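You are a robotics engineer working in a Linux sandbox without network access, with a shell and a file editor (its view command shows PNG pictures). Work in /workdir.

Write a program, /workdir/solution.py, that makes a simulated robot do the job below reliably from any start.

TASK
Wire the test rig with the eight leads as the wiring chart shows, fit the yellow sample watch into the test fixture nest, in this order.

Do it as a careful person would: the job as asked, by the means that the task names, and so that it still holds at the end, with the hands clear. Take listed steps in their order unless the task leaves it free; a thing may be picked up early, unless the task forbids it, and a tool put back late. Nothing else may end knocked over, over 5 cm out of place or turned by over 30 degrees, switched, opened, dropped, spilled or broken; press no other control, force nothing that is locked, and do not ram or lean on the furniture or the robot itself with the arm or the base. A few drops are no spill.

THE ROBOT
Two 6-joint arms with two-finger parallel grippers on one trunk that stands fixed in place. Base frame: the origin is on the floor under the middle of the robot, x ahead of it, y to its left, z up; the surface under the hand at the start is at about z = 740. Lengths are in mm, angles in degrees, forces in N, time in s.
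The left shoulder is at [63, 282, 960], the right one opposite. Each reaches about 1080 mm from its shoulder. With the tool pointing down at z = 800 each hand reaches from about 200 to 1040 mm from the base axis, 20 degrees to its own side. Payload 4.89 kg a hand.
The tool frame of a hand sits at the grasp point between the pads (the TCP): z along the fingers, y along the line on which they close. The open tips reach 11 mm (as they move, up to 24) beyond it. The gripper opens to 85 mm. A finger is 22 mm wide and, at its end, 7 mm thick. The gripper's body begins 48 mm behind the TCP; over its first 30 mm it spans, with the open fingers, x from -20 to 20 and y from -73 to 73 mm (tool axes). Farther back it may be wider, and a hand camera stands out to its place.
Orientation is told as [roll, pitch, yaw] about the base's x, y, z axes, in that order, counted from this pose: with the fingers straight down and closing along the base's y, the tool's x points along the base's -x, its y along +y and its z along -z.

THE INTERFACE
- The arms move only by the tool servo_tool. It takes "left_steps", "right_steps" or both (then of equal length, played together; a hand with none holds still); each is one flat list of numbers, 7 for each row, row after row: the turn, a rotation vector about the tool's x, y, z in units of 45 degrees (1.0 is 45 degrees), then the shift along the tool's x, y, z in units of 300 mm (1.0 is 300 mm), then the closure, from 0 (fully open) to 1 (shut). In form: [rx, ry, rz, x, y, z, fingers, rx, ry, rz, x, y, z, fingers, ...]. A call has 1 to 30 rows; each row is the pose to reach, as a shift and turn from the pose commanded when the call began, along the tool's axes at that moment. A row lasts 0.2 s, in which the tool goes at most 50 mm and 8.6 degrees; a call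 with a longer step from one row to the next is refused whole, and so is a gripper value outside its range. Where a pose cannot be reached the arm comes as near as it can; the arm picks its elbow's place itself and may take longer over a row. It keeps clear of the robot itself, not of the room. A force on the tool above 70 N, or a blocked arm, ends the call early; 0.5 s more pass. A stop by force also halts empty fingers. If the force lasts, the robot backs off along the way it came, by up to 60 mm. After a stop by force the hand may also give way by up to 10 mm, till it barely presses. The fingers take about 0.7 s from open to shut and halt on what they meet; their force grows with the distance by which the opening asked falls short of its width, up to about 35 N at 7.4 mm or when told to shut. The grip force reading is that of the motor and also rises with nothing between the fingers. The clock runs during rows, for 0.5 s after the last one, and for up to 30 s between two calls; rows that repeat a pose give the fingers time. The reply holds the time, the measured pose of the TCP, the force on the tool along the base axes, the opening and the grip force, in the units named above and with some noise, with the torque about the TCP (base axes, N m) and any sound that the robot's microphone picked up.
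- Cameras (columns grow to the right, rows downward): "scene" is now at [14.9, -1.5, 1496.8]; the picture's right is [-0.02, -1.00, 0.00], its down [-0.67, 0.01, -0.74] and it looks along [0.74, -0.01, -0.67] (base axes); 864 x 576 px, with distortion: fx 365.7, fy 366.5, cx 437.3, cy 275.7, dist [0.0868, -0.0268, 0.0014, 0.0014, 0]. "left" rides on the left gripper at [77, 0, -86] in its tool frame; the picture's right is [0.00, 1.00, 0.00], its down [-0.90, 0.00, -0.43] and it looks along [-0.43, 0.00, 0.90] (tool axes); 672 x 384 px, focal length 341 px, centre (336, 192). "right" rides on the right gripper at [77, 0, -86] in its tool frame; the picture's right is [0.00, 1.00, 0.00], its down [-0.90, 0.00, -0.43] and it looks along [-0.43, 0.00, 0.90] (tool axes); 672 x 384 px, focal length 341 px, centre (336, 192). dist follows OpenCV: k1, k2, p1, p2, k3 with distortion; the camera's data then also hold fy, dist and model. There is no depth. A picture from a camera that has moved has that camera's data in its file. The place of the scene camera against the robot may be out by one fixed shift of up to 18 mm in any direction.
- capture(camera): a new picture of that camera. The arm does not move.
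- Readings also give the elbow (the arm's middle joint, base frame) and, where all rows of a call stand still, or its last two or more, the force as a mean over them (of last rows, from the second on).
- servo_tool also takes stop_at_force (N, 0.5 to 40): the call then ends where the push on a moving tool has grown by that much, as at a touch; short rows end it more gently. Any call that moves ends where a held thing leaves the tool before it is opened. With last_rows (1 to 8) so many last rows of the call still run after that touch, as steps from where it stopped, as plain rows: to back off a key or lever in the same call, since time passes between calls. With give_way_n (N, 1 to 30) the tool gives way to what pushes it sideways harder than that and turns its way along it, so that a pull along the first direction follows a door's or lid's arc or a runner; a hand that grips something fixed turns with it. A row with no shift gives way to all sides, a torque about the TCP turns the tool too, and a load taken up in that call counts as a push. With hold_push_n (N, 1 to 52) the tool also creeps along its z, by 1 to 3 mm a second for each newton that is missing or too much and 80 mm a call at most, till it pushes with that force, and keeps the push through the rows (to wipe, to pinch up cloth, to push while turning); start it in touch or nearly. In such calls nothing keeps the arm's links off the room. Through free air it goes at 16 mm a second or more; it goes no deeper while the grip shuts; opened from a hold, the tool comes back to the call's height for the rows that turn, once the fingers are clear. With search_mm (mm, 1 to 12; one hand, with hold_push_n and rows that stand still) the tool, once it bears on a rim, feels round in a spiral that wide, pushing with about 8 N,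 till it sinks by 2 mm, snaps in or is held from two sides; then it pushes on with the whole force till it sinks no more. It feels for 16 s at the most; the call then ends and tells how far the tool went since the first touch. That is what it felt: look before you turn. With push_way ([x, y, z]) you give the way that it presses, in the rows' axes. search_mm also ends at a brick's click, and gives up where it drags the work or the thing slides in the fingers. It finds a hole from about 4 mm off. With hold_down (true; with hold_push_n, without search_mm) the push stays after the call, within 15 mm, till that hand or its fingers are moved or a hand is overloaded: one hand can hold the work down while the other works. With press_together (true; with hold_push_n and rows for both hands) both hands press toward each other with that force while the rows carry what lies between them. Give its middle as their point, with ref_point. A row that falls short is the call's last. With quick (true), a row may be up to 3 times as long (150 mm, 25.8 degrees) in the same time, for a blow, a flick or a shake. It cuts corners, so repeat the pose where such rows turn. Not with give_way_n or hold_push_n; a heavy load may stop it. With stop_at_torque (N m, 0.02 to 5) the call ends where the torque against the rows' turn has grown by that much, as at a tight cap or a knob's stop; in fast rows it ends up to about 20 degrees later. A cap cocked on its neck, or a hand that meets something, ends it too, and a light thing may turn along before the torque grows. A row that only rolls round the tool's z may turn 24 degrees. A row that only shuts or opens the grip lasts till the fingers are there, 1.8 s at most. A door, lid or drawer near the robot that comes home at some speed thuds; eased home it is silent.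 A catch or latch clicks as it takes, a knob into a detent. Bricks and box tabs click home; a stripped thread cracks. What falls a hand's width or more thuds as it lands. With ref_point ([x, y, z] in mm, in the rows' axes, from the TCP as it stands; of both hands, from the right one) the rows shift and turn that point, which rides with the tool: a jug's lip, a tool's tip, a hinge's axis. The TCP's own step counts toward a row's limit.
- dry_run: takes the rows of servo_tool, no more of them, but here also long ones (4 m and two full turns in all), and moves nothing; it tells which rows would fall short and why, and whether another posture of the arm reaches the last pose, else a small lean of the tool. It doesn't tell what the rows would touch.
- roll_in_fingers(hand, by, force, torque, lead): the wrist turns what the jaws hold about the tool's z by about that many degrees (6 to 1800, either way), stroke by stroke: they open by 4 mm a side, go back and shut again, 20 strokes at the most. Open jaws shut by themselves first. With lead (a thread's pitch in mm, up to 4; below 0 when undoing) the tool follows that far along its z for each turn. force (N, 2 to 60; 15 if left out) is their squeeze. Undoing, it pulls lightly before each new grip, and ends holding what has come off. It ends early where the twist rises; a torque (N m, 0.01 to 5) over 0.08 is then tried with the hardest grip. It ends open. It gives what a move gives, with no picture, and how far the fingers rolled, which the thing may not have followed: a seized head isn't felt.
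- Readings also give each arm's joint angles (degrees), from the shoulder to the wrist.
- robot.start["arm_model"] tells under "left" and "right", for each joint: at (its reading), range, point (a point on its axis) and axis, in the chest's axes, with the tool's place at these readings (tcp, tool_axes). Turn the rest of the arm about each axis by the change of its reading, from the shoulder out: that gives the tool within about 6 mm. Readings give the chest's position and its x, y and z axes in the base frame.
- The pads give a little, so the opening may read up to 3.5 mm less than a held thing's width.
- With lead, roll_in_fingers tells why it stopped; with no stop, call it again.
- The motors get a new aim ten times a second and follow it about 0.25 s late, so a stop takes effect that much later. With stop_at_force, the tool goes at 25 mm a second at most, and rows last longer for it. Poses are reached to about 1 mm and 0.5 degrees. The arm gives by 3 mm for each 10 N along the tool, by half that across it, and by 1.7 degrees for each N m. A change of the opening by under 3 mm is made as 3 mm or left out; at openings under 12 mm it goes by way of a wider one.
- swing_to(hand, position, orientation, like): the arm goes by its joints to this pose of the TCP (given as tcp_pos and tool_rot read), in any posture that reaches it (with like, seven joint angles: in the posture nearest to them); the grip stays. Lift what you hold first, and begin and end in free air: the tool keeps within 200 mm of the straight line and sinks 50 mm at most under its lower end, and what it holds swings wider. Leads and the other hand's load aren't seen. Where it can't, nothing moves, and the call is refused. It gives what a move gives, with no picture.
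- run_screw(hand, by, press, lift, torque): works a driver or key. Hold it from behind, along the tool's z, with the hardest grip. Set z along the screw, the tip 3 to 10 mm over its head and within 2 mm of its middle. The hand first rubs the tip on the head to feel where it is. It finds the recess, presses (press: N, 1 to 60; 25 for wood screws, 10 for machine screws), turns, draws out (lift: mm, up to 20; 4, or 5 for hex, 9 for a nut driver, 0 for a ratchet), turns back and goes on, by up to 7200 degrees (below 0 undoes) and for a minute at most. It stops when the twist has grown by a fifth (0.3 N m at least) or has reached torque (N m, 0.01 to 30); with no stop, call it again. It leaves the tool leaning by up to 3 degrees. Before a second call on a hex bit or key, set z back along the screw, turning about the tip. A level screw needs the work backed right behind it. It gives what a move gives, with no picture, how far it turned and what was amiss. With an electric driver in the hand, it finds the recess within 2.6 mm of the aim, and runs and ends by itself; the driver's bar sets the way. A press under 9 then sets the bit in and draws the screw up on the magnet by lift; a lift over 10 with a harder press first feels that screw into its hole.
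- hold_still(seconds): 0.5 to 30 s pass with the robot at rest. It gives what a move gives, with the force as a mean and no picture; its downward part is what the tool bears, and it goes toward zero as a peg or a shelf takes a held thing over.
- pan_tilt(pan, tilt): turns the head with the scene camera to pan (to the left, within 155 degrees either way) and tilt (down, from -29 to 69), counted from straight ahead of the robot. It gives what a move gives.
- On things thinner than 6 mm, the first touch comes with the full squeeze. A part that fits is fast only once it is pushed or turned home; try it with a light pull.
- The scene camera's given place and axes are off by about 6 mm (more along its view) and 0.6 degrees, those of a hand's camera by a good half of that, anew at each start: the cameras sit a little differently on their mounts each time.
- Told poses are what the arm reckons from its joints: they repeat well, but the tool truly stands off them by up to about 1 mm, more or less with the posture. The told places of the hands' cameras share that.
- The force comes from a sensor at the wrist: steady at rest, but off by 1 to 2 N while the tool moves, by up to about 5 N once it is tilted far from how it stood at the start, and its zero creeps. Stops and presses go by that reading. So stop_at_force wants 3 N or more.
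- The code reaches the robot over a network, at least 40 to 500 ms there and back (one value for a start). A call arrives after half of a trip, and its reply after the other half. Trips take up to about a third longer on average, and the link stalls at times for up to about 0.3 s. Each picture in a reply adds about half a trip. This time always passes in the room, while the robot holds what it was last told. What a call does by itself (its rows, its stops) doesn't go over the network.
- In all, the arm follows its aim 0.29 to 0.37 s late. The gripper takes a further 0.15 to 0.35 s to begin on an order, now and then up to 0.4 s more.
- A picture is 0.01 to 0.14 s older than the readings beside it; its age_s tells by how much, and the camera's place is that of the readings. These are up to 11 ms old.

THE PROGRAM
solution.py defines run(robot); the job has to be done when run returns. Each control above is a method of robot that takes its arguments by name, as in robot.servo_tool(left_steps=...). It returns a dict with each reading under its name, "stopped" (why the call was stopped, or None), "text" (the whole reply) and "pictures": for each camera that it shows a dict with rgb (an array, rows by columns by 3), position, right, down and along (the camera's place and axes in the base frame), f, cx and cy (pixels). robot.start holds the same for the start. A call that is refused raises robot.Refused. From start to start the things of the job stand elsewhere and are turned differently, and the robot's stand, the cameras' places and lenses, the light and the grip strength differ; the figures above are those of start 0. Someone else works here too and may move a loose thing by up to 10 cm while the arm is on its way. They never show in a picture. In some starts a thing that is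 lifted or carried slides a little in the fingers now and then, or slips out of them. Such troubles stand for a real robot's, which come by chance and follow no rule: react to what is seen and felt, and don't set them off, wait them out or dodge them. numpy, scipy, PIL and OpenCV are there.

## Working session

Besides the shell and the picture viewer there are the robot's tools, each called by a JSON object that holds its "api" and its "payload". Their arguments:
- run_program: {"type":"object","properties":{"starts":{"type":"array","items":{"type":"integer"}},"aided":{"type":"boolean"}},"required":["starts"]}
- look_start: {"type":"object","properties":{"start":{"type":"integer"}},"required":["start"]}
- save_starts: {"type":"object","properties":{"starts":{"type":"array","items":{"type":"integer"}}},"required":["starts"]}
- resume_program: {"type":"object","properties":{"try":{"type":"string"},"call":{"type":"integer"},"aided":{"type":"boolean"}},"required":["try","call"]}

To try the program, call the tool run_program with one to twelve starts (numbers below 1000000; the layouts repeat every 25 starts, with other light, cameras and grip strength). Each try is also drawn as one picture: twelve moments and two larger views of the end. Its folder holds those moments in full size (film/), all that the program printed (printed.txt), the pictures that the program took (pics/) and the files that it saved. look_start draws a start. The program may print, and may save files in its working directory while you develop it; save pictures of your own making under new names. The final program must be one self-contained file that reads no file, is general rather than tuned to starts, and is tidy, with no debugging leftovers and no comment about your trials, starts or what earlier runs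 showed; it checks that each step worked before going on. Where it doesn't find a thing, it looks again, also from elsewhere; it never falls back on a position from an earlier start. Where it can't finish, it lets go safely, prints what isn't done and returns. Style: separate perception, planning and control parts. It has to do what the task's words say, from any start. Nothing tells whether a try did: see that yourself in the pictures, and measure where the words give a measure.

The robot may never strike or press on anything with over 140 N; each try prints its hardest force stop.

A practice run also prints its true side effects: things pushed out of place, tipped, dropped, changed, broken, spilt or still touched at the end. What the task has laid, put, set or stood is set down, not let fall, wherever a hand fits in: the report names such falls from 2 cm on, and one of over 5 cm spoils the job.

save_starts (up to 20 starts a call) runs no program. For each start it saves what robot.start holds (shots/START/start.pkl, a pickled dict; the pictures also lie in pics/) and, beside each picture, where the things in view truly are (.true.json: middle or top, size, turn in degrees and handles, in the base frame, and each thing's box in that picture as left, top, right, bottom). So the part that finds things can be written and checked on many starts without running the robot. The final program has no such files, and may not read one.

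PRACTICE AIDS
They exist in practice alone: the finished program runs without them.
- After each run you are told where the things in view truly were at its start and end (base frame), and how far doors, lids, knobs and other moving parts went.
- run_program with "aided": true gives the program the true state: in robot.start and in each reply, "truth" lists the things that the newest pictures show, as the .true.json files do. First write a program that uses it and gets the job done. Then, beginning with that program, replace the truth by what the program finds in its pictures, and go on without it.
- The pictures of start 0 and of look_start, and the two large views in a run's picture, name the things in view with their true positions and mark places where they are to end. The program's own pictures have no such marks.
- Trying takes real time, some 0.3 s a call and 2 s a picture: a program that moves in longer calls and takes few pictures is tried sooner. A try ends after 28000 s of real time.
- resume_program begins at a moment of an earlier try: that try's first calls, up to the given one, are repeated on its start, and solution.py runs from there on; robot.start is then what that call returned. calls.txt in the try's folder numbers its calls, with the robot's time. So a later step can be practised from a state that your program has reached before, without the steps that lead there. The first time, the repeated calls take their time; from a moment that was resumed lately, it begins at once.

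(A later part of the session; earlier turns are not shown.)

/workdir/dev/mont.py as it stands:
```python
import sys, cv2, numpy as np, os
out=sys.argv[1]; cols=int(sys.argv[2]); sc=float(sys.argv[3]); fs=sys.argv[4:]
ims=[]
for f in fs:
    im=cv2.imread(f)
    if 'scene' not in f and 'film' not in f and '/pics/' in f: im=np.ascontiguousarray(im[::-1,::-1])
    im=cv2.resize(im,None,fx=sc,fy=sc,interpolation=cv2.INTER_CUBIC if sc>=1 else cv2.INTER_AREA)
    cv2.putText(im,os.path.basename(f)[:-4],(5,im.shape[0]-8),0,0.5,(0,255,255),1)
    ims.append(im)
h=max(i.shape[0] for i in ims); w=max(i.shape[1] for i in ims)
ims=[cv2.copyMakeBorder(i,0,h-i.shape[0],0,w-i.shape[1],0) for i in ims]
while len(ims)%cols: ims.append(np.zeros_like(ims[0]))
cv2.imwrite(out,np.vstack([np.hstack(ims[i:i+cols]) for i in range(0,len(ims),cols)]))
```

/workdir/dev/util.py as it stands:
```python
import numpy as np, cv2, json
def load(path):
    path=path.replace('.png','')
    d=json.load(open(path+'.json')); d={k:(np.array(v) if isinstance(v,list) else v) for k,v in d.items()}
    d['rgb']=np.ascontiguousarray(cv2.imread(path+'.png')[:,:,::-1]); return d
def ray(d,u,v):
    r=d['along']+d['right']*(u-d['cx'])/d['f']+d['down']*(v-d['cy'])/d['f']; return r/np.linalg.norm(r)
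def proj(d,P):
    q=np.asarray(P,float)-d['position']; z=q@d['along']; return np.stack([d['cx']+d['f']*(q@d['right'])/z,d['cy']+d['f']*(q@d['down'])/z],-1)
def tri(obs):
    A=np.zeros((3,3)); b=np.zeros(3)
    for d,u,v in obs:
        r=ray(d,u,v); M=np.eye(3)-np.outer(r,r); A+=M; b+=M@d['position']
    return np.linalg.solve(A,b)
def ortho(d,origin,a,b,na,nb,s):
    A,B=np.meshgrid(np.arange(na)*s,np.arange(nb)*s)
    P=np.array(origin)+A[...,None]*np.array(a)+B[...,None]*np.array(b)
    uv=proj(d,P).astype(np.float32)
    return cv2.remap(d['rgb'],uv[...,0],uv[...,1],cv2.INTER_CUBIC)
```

{"api": "run_program", "payload": {"starts": [0], "aided": true}}

```text
start 0: the program ran to its end; ended at 99 s after 62 calls; force stops 0; side effects: none; picture: runs/004_start0/film.png
truly, at the start (base frame, mm): red lead middle [840.0, 303.0, 744.0]; red plug middle [753.0, 372.0, 747.0], turned -97.0 degrees; red plug middle [748.0, 329.0, 747.0], turned -97.0 degrees; black lead middle [763.0, 65.0, 743.0]; black plug middle [657.0, 88.0, 747.0], turned -91.0 degrees; black plug middle [656.0, 44.0, 747.0], turned -91.0 degrees; yellow lead middle [778.0, 366.0, 743.0]; yellow plug middle [675.0, 370.0, 747.0], turned -92.0 degrees; yellow plug middle [674.0, 326.0, 747.0], turned -92.0 degrees; orange lead middle [868.0, 170.0, 743.0]; orange plug middle [795.0, 175.0, 747.0], turned -86.0 degrees; orange plug middle [797.0, 131.0, 747.0], turned -86.0 degrees; blue lead middle [788.0, -214.0, 743.0]; blue plug middle [687.0, -169.0, 747.0], turned -103.0 degrees; blue plug middle [677.0, -212.0, 747.0], turned -103.0 degrees; white lead middle [797.0, -19.0, 743.0]
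truly, at the end (base frame, mm): red lead middle [802.0, 336.0, 754.0]; red plug middle [881.0, 422.0, 768.0], turned 88.0 degrees; red plug middle [886.0, 271.0, 770.0], turned 90.0 degrees; black lead middle [763.0, 65.0, 743.0]; black plug middle [657.0, 88.0, 747.0], turned -91.0 degrees; black plug middle [656.0, 44.0, 747.0], turned -91.0 degrees; yellow lead middle [778.0, 367.0, 743.0]; yellow plug middle [675.0, 370.0, 747.0], turned -87.0 degrees; yellow plug middle [674.0, 326.0, 747.0], turned -92.0 degrees; orange lead middle [868.0, 170.0, 743.0]; orange plug middle [795.0, 175.0, 747.0], turned -86.0 degrees; orange plug middle [797.0, 131.0, 747.0], turned -86.0 degrees; blue lead middle [788.0, -214.0, 743.0]; blue plug middle [687.0, -169.0, 747.0], turned -103.0 degrees; blue plug middle [677.0, -212.0, 747.0], turned -103.0 degrees; white lead middle [797.0, -19.0, 743.0]
2.5] err [ 7.7  1.2 -1.4] [ 0.1 -1.7 -0.1] w 26.3 gf 0.0 F [ 0.  -0.6  0.8] q 80.5 166.3 kin [192.8 166.3] []
 left t 60.2 at [774.2 372.7 771.9] err [ 8.8  1.2 -0. ] [ 0.1 -1.8 -0. ] w 26.6 gf 0.2 F [-0.2 -1.7  2.9] q 81.4 166.4 kin [197.3 166.4] []
rebased
STOP stopped in row 6 (left hand): the force on the tool changed by as much as was asked; the commanded pose now lies on the row's line, as far along as the tool got
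touch left t 62.0 at [771.  372.5 767.3] err [0. 0. 0.] [0. 0. 0.] w 26.3 gf 0.2 F [0.2 0.  2.4] q 81.6 166.4 kin [198.2 166.4] ["stopped in row 6 (left hand): the force on the tool changed by as much as was asked; the commanded pose now lies on the row's line, as far along as the tool got"]
 left t 63.0 at [771.1 372.5 767.4] err [ 0.1  0.  -0.6] [-0.   0.5  0. ] w 26.3 gf 0.1 F [0.  0.  1.5] q 81.1 166.4 kin [195.8 166.4] []
grip left t 64.8 at [771.1 372.5 767.3] err [ 0.1  0.  -0.7] [-0.   0.5  0. ] w 14.1 gf 35.1 F [-0.2  0.2  1.2] q 81.1 166.4 kin [195.8 166.4] []
plug in hand [-5.48  1.75 20.77]
 left t 65.7 at [771.4 372.6 807.7] err [ 0.4  0.1 -0.3] [-0.   0.5  0. ] w 14.1 gf 34.8 F [-0.4 -0.4  0.6] q 80.0 166.4 kin [190.6 166.4] []
 left t 72.4 at [824.1 421.9 811.4] err [-0.1 -0.9 -0.4] [0.  0.5 0. ] w 14.1 gf 34.5 F [-0.4 -0.3  0.9] q 76.5 -10.5 kin [175.  -10.5] []
 left t 73.6 at [854.  422.6 791. ] err [-0.2 -0.2 -0.8] [-0.1  0.5 -0. ] w 14.1 gf 34.7 F [-0.5  0.3  0.7] q 69.9 -10.2 kin [147.2 -10.2] []
search left t 91.3 at [863.7 422.4 785.4] err [ 9.5 -0.4 -6.4] [ 1.   0.8 -0. ] w 13.7 gf 34.7 F [-10.4   0.6   0.7] q 67.2 -9.7 kin [136.6  -9.8] ['the left tool went since the first touch: [7.2, -0.4, -5.6]']
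rebased
 left t 92.6 at [863.7 422.3 785.4] err [ 0.  -0.1  0. ] [0. 0. 0.] w 13.7 gf 34.6 F [-10.3   0.5   0.8] q 67.2 -9.7 kin [136.6  -9.8] []
 left t 95.6 at [863.7 422.3 785.4] err [ 0.  -0.1  0. ] [0. 0. 0.] w 26.3 gf 0.0 F [ 0.  -0.2  1.2] q 67.3 -9.7 kin [136.6  -9.8] []
 left t 96.7 at [855.4 422.2 835.9] err [ 1.7 -0.2  0.5] [-0.1 -0.5 -0. ] w 26.3 gf 0.0 F [-0.3 -0.2  0.5] q 68.4 -9.9 kin [140.8  -9.9] []
 left t 98.5 at [761.5 330.3 900. ] err [1.5 0.3 0. ] [-0.1 -0.4  0.1] w 26.3 gf 0.0 F [0.1 0.5 0.5] q 90.7 -3.8 kin [242.4  -3.8] []
[{'name': 'red plug', 'centre': [881.0, 422.0, 768.0], 'size': [14.0, 14.0, 48.0], 'yaw': 88.0, 'tilt': 96, 'foot_top_z': [757.0, 778.0]}, {'name': 'red plug', 'centre': [886.0, 271.0, 770.0], 'size': [14.0, 14.0, 48.0], 'yaw': 90.0, 'tilt': 90, 'foot_top_z': [763.0, 777.0]}]
```

```bash
cd /workdir/runs/004_start0; cut -c1-170 printed.txt | head -52; ls pics | grep png | tr '\n' ' '; cd /workdir; python3 dev/mont.py tmp/a.png 3 0.8 $(ls runs/004_start0/pics/*_left.png | tail -14)
```

```text
 right t 2.1 at [ 599.8 -329.9 1000.1] err [-0.2  0.1  0.1] [0. 0. 0.] w 85.1 gf 0.0 F [ 0.5  0.  -0.5] q 102.0 -4.7 kin [302.1   4.7] []
 left t 3.8 at [700.4 299.5 900.6] err [ 0.4 -0.5  0.6] [0. 0. 0.] w 85.1 gf 0.0 F [-0.3 -0.6  0.7] q 92.0 -1.2 kin [249.1  -1.2] []
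[{'name': 'red plug', 'centre': [753.0, 372.0, 747.0], 'size': [14.0, 14.0, 48.0], 'yaw': -97.0, 'tilt': 90, 'foot_top_z': [740.0, 754.0]}, {'name': 'red plug', 'centre':
 left t 4.9 at [700.1 299.7 900.3] err [ 0.1 -0.3  0.3] [0. 0. 0.] w 85.1 gf 0.0 F [-0.3 -0.3  0.9] q 92.2 -1.2 kin [249.5  -1.2] []
 left t 11.2 at [761.1 327.2 814.4] err [ 0.7 -0.3  0.5] [ 0.1  0.2 -0.1] w 28.5 gf 0.1 F [-0.4 -0.6  0.2] q 80.1 169.9 kin [191.1 169.9] []
 left t 12.5 at [761.  326.8 772.6] err [ 0.6 -0.7  0.7] [ 0.1  0.2 -0.2] w 28.5 gf 0.1 F [-0.1 -0.4  0.4] q 81.4 169.8 kin [196.8 169.8] []
STOP stopped in row 6 (left hand): the force on the tool changed by as much as was asked; the commanded pose now lies on the row's line, as far along as the tool got
touch left t 14.3 at [760.8 327.1 768.2] err [0. 0. 0.] [0. 0. 0.] w 28.5 gf 0.5 F [-0.7  0.1  2.2] q 81.5 169.8 kin [197.4 169.8] ["stopped in row 6 (left hand): the for
 left t 15.2 at [760.8 327.1 768.3] err [ 0.   0.  -0.6] [0. 0. 0.] w 28.5 gf 0.1 F [-0.5  0.1  1.3] q 81.5 169.8 kin [197.4 169.8] []
grip left t 17.0 at [760.8 327.1 768.4] err [ 0.   0.  -0.5] [0. 0. 0.] w 14.1 gf 34.5 F [-0.5  0.1  1.3] q 81.5 169.8 kin [197.4 169.8] []
plug in hand [ 0.01 -0.28 21.49]
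 left t 18.0 at [760.6 327.2 808.2] err [-0.2  0.1 -0.7] [0. 0. 0.] w 14.1 gf 34.8 F [-0.2  0.1 -0.1] q 80.4 169.8 kin [192.6 169.8] []
 left t 24.4 at [829.3 272.2 811. ] err [ 0.   0.4 -0.4] [-0.3 -0.2  0.3] w 14.1 gf 34.6 F [-0.7  0.1  1.3] q 73.6 1.0 kin [162.5   1. ] []
 left t 25.6 at [859.1 272.5 791.3] err [-0.2  0.7 -0.1] [-0.3 -0.2  0.3] w 14.1 gf 34.5 F [-0.1 -0.3  0.8] q 67.0 1.0 kin [135.2   1. ] []
push 2 left t 27.1 at [861.  272.5 791.6] err [-0.3  0.7  0.2] [-0.3 -0.2  0.3] w 14.1 gf 35.5 F [-0.6  0.   1.1] q 66.5 1.0 kin [133.3   1. ] []
push 4 left t 28.5 at [863.  272.7 791.5] err [-0.3  0.9  0.1] [-0.3 -0.2  0.3] w 14.1 gf 35.0 F [-0.9  0.4  0.8] q 65.9 1.0 kin [131.4   0.9] []
push 6 left t 29.8 at [864.3 272.5 791.4] err [-1.   0.7 -0. ] [-0.3 -0.1  0.3] w 14.1 gf 35.1 F [-4.2  0.5  1.2] q 65.4 1.0 kin [129.6   1. ] []
push 8 left t 31.2 at [865.2 271.9 791.2] err [-2.1  0.1 -0.2] [-0.3  0.1  0.3] w 14.1 gf 35.2 F [-9.  -0.3  2.3] q 64.9 1.0 kin [127.8   1. ] []
push 10 left t 32.6 at [866.7 271.4 791.3] err [-2.6 -0.4 -0.1] [-0.4  0.2  0.2] w 14.1 gf 35.0 F [-10.4  -1.5   3. ] q 64.5 0.9 kin [125.9   0.9] []
push 12 left t 33.9 at [867.7 271.4 791.2] err [-3.6 -0.4 -0.2] [-0.4  0.3  0.2] w 14.1 gf 34.7 F [-13.5  -0.8   3.4] q 64.0 0.9 kin [124.5   0.9] []
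push 14 left t 35.3 at [868.3 271.5 791.2] err [-5.  -0.3 -0.2] [-0.4  0.6  0.2] w 14.1 gf 34.6 F [-18.4  -0.4   4. ] q 63.5 1.0 kin [122.6   0.9] []
push 16 left t 36.6 at [869.1 271.4 790.5] err [-6.2 -0.4 -0.9] [-0.4  0.8  0.2] w 14.1 gf 34.9 F [-21.2  -0.4   3.3] q 63.0 1.0 kin [121.    0.9] []
push 18 left t 38.0 at [871.7 271.3 789.9] err [-5.6 -0.5 -1.5] [-0.4  0.9  0.2] w 14.1 gf 34.8 F [-17.9  -0.9   0.9] q 62.4 1.0 kin [118.    0.9] []
push 20 left t 39.4 at [873.9 271.4 790. ] err [-5.4 -0.4 -1.4] [-0.3  1.   0.3] w 14.1 gf 35.1 F [-20.1  -0.9   2.3] q 61.7 1.0 kin [115.4   1. ] ['heard: snap']
push 22 left t 40.7 at [874.2 271.4 790. ] err [-7.1 -0.4 -1.4] [-0.4  1.3  0.3] w 14.1 gf 34.4 F [-24.9  -0.8   3.7] q 61.2 1.0 kin [113.9   1. ] []
push 24 left t 42.1 at [876.3 271.3 789.6] err [-7.  -0.5 -1.8] [-0.3  1.3  0.3] w 14.1 gf 35.2 F [-25.2  -0.3   4.1] q 60.6 1.0 kin [111.7   1. ] []
push 26 left t 43.4 at [877.8 271.2 789.4] err [-7.5 -0.6 -2. ] [-0.3  1.4  0.3] w 14.1 gf 34.9 F [-27.1   0.    2.6] q 60.0 1.0 kin [109.8   1. ] []
push 28 left t 44.8 at [879.4 271.4 789.2] err [-7.9 -0.4 -2.2] [-0.3  1.5  0.3] w 14.1 gf 34.8 F [-27.9  -0.3   2.5] q 59.5 1.0 kin [107.8   1. ] []
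rebased
push 30 left t 46.2 at [887.2 271.6 789.2] err [-2.1 -0.2 -2.2] [0.1 0.4 0. ] w 14.1 gf 34.8 F [-47.   -2.3   2.1] q 58.5 0.8 kin [104.5   0.8] []
 left t 47.4 at [887.2 271.5 789.2] err [ 0.  -0.1  0. ] [ 0.  -0.   0.2] w 14.1 gf 34.6 F [-27.9  -1.    2.5] q 58.5 1.0 kin [104.5   1. ] []
 left t 50.2 at [887.2 271.5 789.3] err [ 0.  -0.1  0.1] [ 0.  -0.   0.2] w 26.3 gf 0.0 F [ 0.2 -0.8  1.3] q 58.7 1.0 kin [104.5   1. ] []
 left t 51.4 at [883.5 272.2 840.7] err [6.3 0.6 1.5] [-0.  -1.6  0.2] w 26.3 gf 0.0 F [0.3 0.1 0.3] q 59.8 1.0 kin [108.8   1. ] []
[{'name': 'red plug', 'centre': [753.0, 373.0, 747.0], 'size': [14.0, 14.0, 48.0], 'yaw': -97.0, 'tilt': 90, 'foot_top_z': [740.0, 754.0]}, {'name': 'red plug', 'centre':
 left t 52.5 at [883.4 272.3 841.1] err [6.2 0.7 1.9] [-0.  -1.5  0.2] w 26.3 gf 0.0 F [ 0.3 -0.2  0.3] q 59.8 1.0 kin [108.4   1. ] []
 left t 59.0 at [773.1 372.7 812.5] err [ 7.7  1.2 -1.4] [ 0.1 -1.7 -0.1] w 26.3 gf 0.0 F [ 0.  -0.6  0.8] q 80.5 166.3 kin [192.8 166.3] []
 left t 60.2 at [774.2 372.7 771.9] err [ 8.8  1.2 -0. ] [ 0.1 -1.8 -0. ] w 26.6 gf 0.2 F [-0.2 -1.7  2.9] q 81.4 166.4 kin [197.3 166.4] []
rebased
STOP stopped in row 6 (left hand): the force on the tool changed by as much as was asked; the commanded pose now lies on the row's line, as far along as the tool got
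touch left t 62.0 at [771.  372.5 767.3] err [0. 0. 0.] [0. 0. 0.] w 26.3 gf 0.2 F [0.2 0.  2.4] q 81.6 166.4 kin [198.2 166.4] ["stopped in row 6 (left hand): the force 
 left t 63.0 at [771.1 372.5 767.4] err [ 0.1  0.  -0.6] [-0.   0.5  0. ] w 26.3 gf 0.1 F [0.  0.  1.5] q 81.1 166.4 kin [195.8 166.4] []
grip left t 64.8 at [771.1 372.5 767.3] err [ 0.1  0.  -0.7] [-0.   0.5  0. ] w 14.1 gf 35.1 F [-0.2  0.2  1.2] q 81.1 166.4 kin [195.8 166.4] []
plug in hand [-5.48  1.75 20.77]
 left t 65.7 at [771.4 372.6 807.7] err [ 0.4  0.1 -0.3] [-0.   0.5  0. ] w 14.1 gf 34.8 F [-0.4 -0.4  0.6] q 80.0 166.4 kin [190.6 166.4] []
 left t 72.4 at [824.1 421.9 811.4] err [-0.1 -0.9 -0.4] [0.  0.5 0. ] w 14.1 gf 34.5 F [-0.4 -0.3  0.9] q 76.5 -10.5 kin [175.  -10.5] []
 left t 73.6 at [854.  422.6 791. ] err [-0.2 -0.2 -0.8] [-0.1  0.5 -0. ] w 14.1 gf 34.7 F [-0.5  0.3  0.7] q 69.9 -10.2 kin [147.2 -10.2] []
search left t 91.3 at [863.7 422.4 785.4] err [ 9.5 -0.4 -6.4] [ 1.   0.8 -0. ] w 13.7 gf 34.7 F [-10.4   0.6   0.7] q 67.2 -9.7 kin [136.6  -9.8] ['the left tool went si
rebased
 left t 92.6 at [863.7 422.3 785.4] err [ 0.  -0.1  0. ] [0. 0. 0.] w 13.7 gf 34.6 F [-10.3   0.5   0.8] q 67.2 -9.7 kin [136.6  -9.8] []
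 left t 95.6 at [863.7 422.3 785.4] err [ 0.  -0.1  0. ] [0. 0. 0.] w 26.3 gf 0.0 F [ 0.  -0.2  1.2] q 67.3 -9.7 kin [136.6  -9.8] []
 left t 96.7 at [855.4 422.2 835.9] err [ 1.7 -0.2  0.5] [-0.1 -0.5 -0. ] w 26.3 gf 0.0 F [-0.3 -0.2  0.5] q 68.4 -9.9 kin [140.8  -9.9] []
 left t 98.5 at [761.5 330.3 900. ] err [1.5 0.3 0. ] [-0.1 -0.4  0.1] w 26.3 gf 0.0 F [0.1 0.5 0.5] q 90.7 -3.8 kin [242.4  -3.8] []
000_left.png 000_right.png 000_scene.png 003_left.png 008_left.png 015_left.png 019_left.png 021_left.png 041_left.png 046_left.png 047_left.png 052_left.png 059_left.png 063_left.png 065_left.png 068_left.png 073_left.png 075_left.png 
```

View /workdir/tmp/a.png

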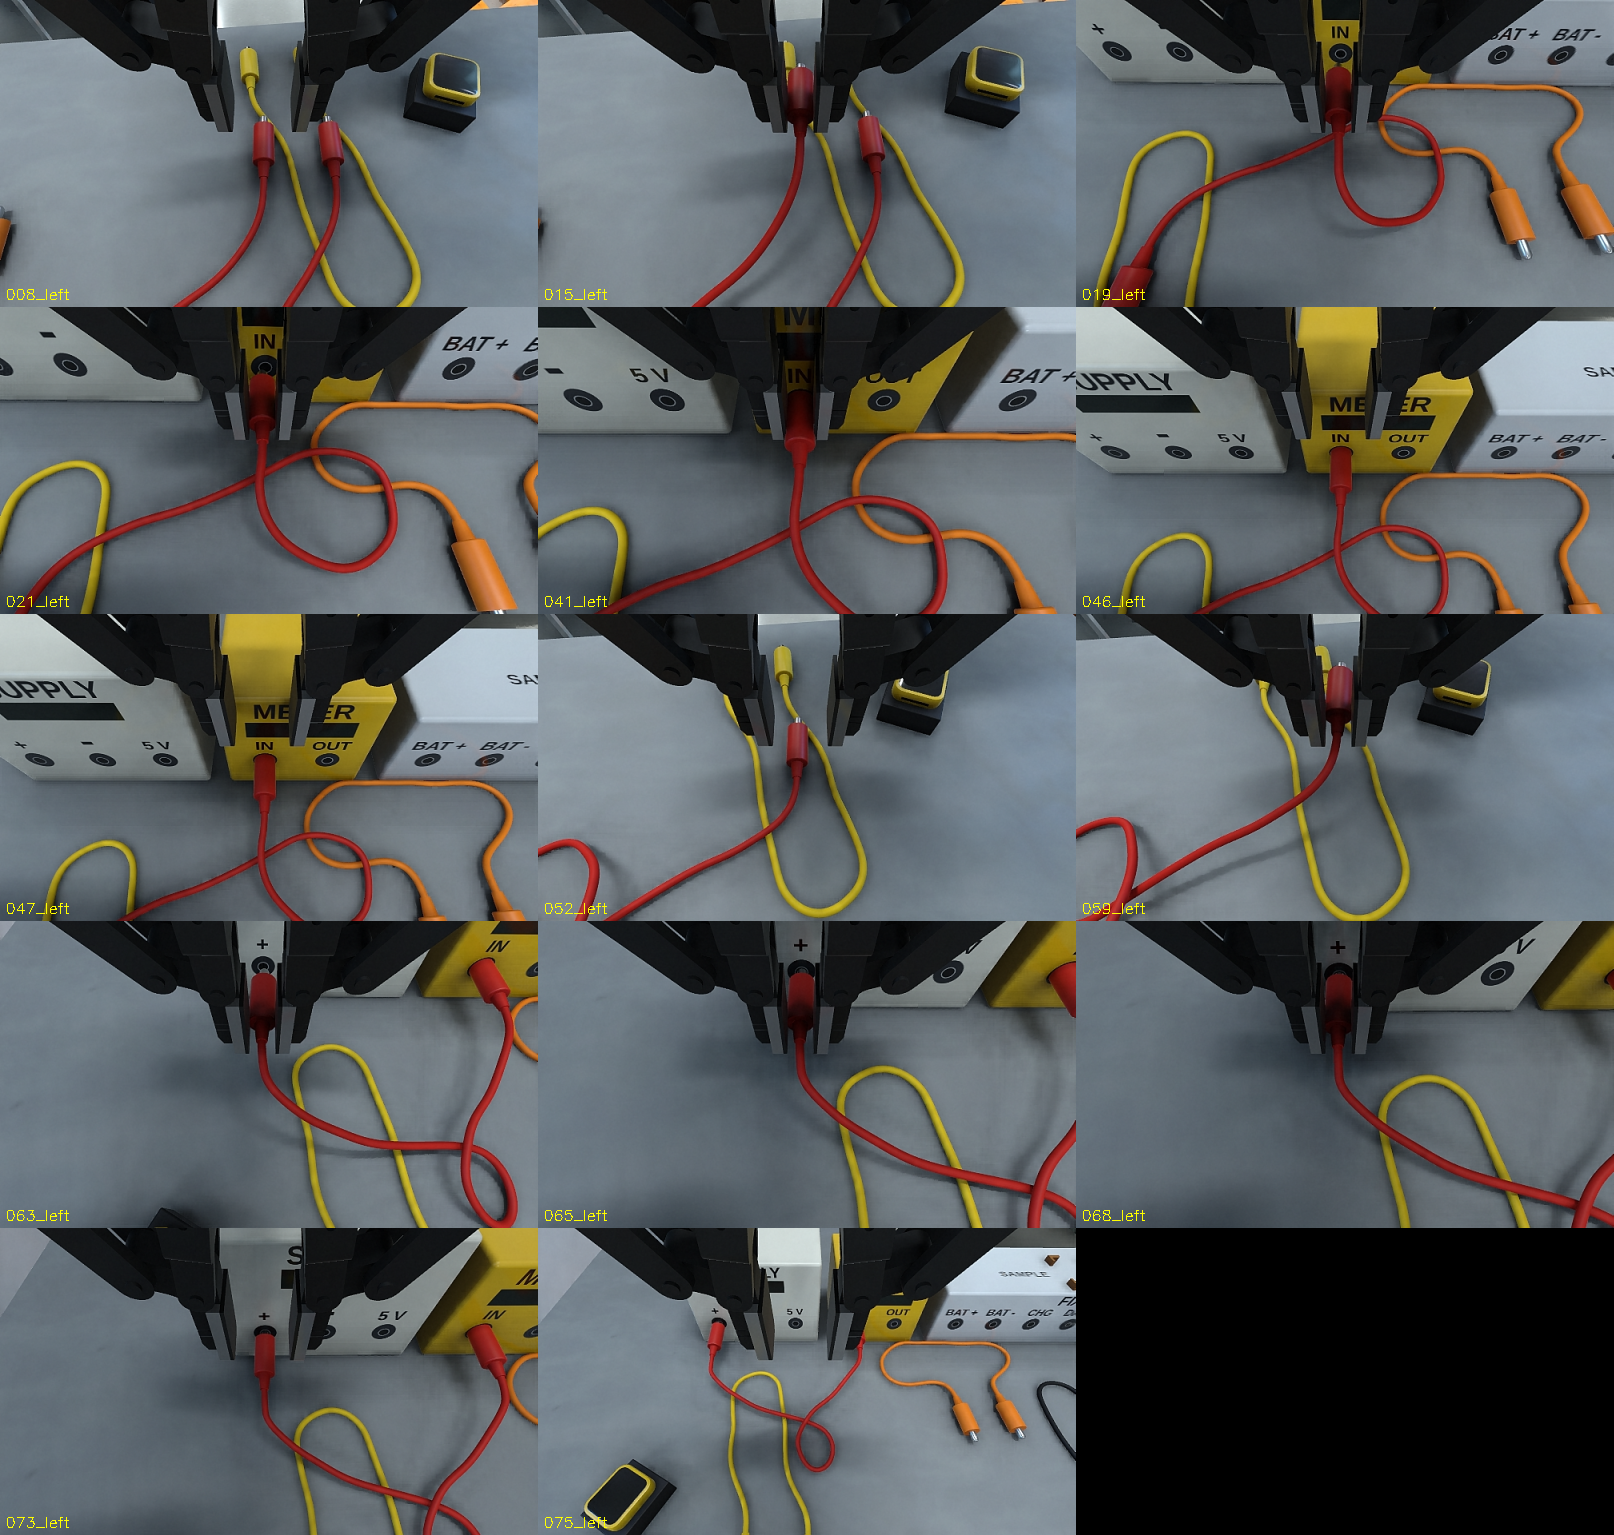

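```bash
cd /workdir; cat >> dev/util.py <<'EOF'
from scipy.spatial.transform import Rotation as Rot
def corr(d,c):
    R=np.array([d['right'],d['down'],d['along']]).T; R2=R@Rot.from_rotvec(c[3:6],degrees=True).as_matrix()
    return dict(d,position=d['position']+R@np.array(c[:3]),right=R2[:,0],down=R2[:,1],along=R2[:,2])
def grid(im,s,step=5):
    im=im.copy()
    for i in np.arange(0,im.shape[1]*s,step): cv2.line(im,(int(i/s),0),(int(i/s),10 if i%10 else 22),(0,255,255),1); cv2.putText(im,str(int(i)),(int(i/s)+2,32),0,.35,(0,255,255)) if i%10==0 else 0
    for i in np.arange(0,im.shape[0]*s,step): cv2.line(im,(0,int(i/s)),(10 if i%10 else 22,int(i/s)),(0,255,255),1); cv2.putText(im,str(int(i)),(24,int(i/s)+4),0,.35,(0,255,255)) if i%10==0 else 0
    return im
EOF
python3 -c "
import sys; sys.path.insert(0,'dev')
from util import *
C=[-1.89,3.68,-3.97,-0.27,-0.29,-0.08]
def plug(d,c,h):
    a=np.array([np.cos(np.radians(h)),np.sin(np.radians(h)),0]); b=np.array([a[1],-a[0],0])
    return grid(ortho(d,np.array(c)-50*a-15*b,a,b,800,300,0.1),0.1)
P='runs/002_start0/pics/'
ims=[plug(corr(load(P+'017_left'),C),[753,372,747],173),plug(corr(load('runs/004_start0/pics/008_left'),C),[753,372,747],173),plug(load(P+'029_right'),[677,-212,747],167),plug(load(P+'029_right'),[687,-169,747],167)]
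w=grid(ortho(corr(load(P+'017_left'),C),[780,520,770],[0,-1,0],[-1,0,0],700,600,0.15),0.15)
n=grid(ortho(corr(load(P+'009_left'),C),[973,85,816],[0,-1,0],[-1,0,0],700,600,0.15),0.15)
cv2.imwrite('tmp/a.png',np.hstack([np.vstack(ims),np.vstack([w,n])])[:,:,::-1])
"
```

```text
(no output)
```

View /workdir/tmp/a.png

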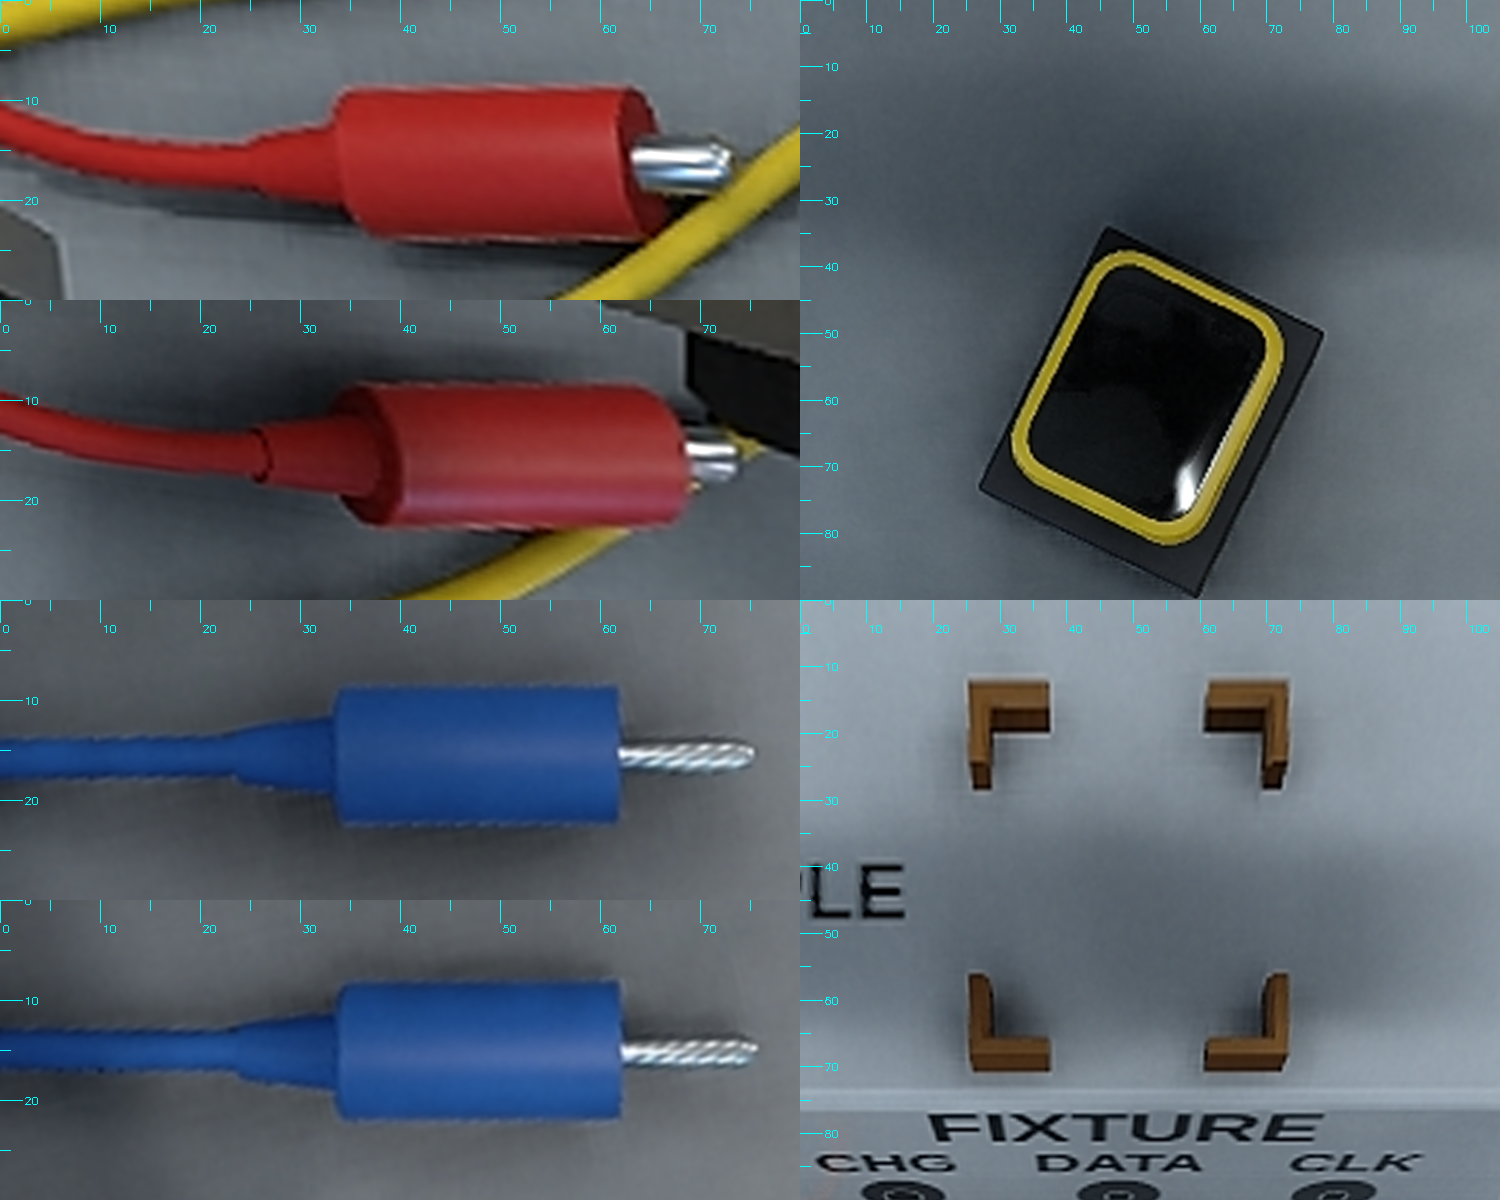

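```bash
cd /workdir; python3 -c "
import sys; sys.path.insert(0,'dev')
from util import *
from scipy.optimize import minimize
C=[-1.89,3.68,-3.97,-0.27,-0.29,-0.08]
D=[corr(load(p),C) for p in ['runs/002_start0/pics/017_left','runs/002_start0/pics/019_left','runs/004_start0/pics/008_left','runs/004_start0/pics/075_left']]
rows=[]
for z in (758,768,771):
    rows.append(np.hstack([grid(ortho(d,[760,505,z],[0,-1,0],[-1,0,0],375,375,0.2),0.2) for d in D]))
D=[corr(load(p),C) for p in ['runs/002_start0/pics/009_left','runs/002_start0/pics/002_left','runs/003_start0/pics/053_left','runs/003_start0/pics/049_left']]
rows.append(np.hstack([grid(ortho(d,[970,73,815],[0,-1,0],[-1,0,0],375,375,0.2),0.2) for d in D]))
cv2.imwrite('tmp/a.png',np.vstack(rows)[:,:,::-1])
"
```

```text
(no output)
```

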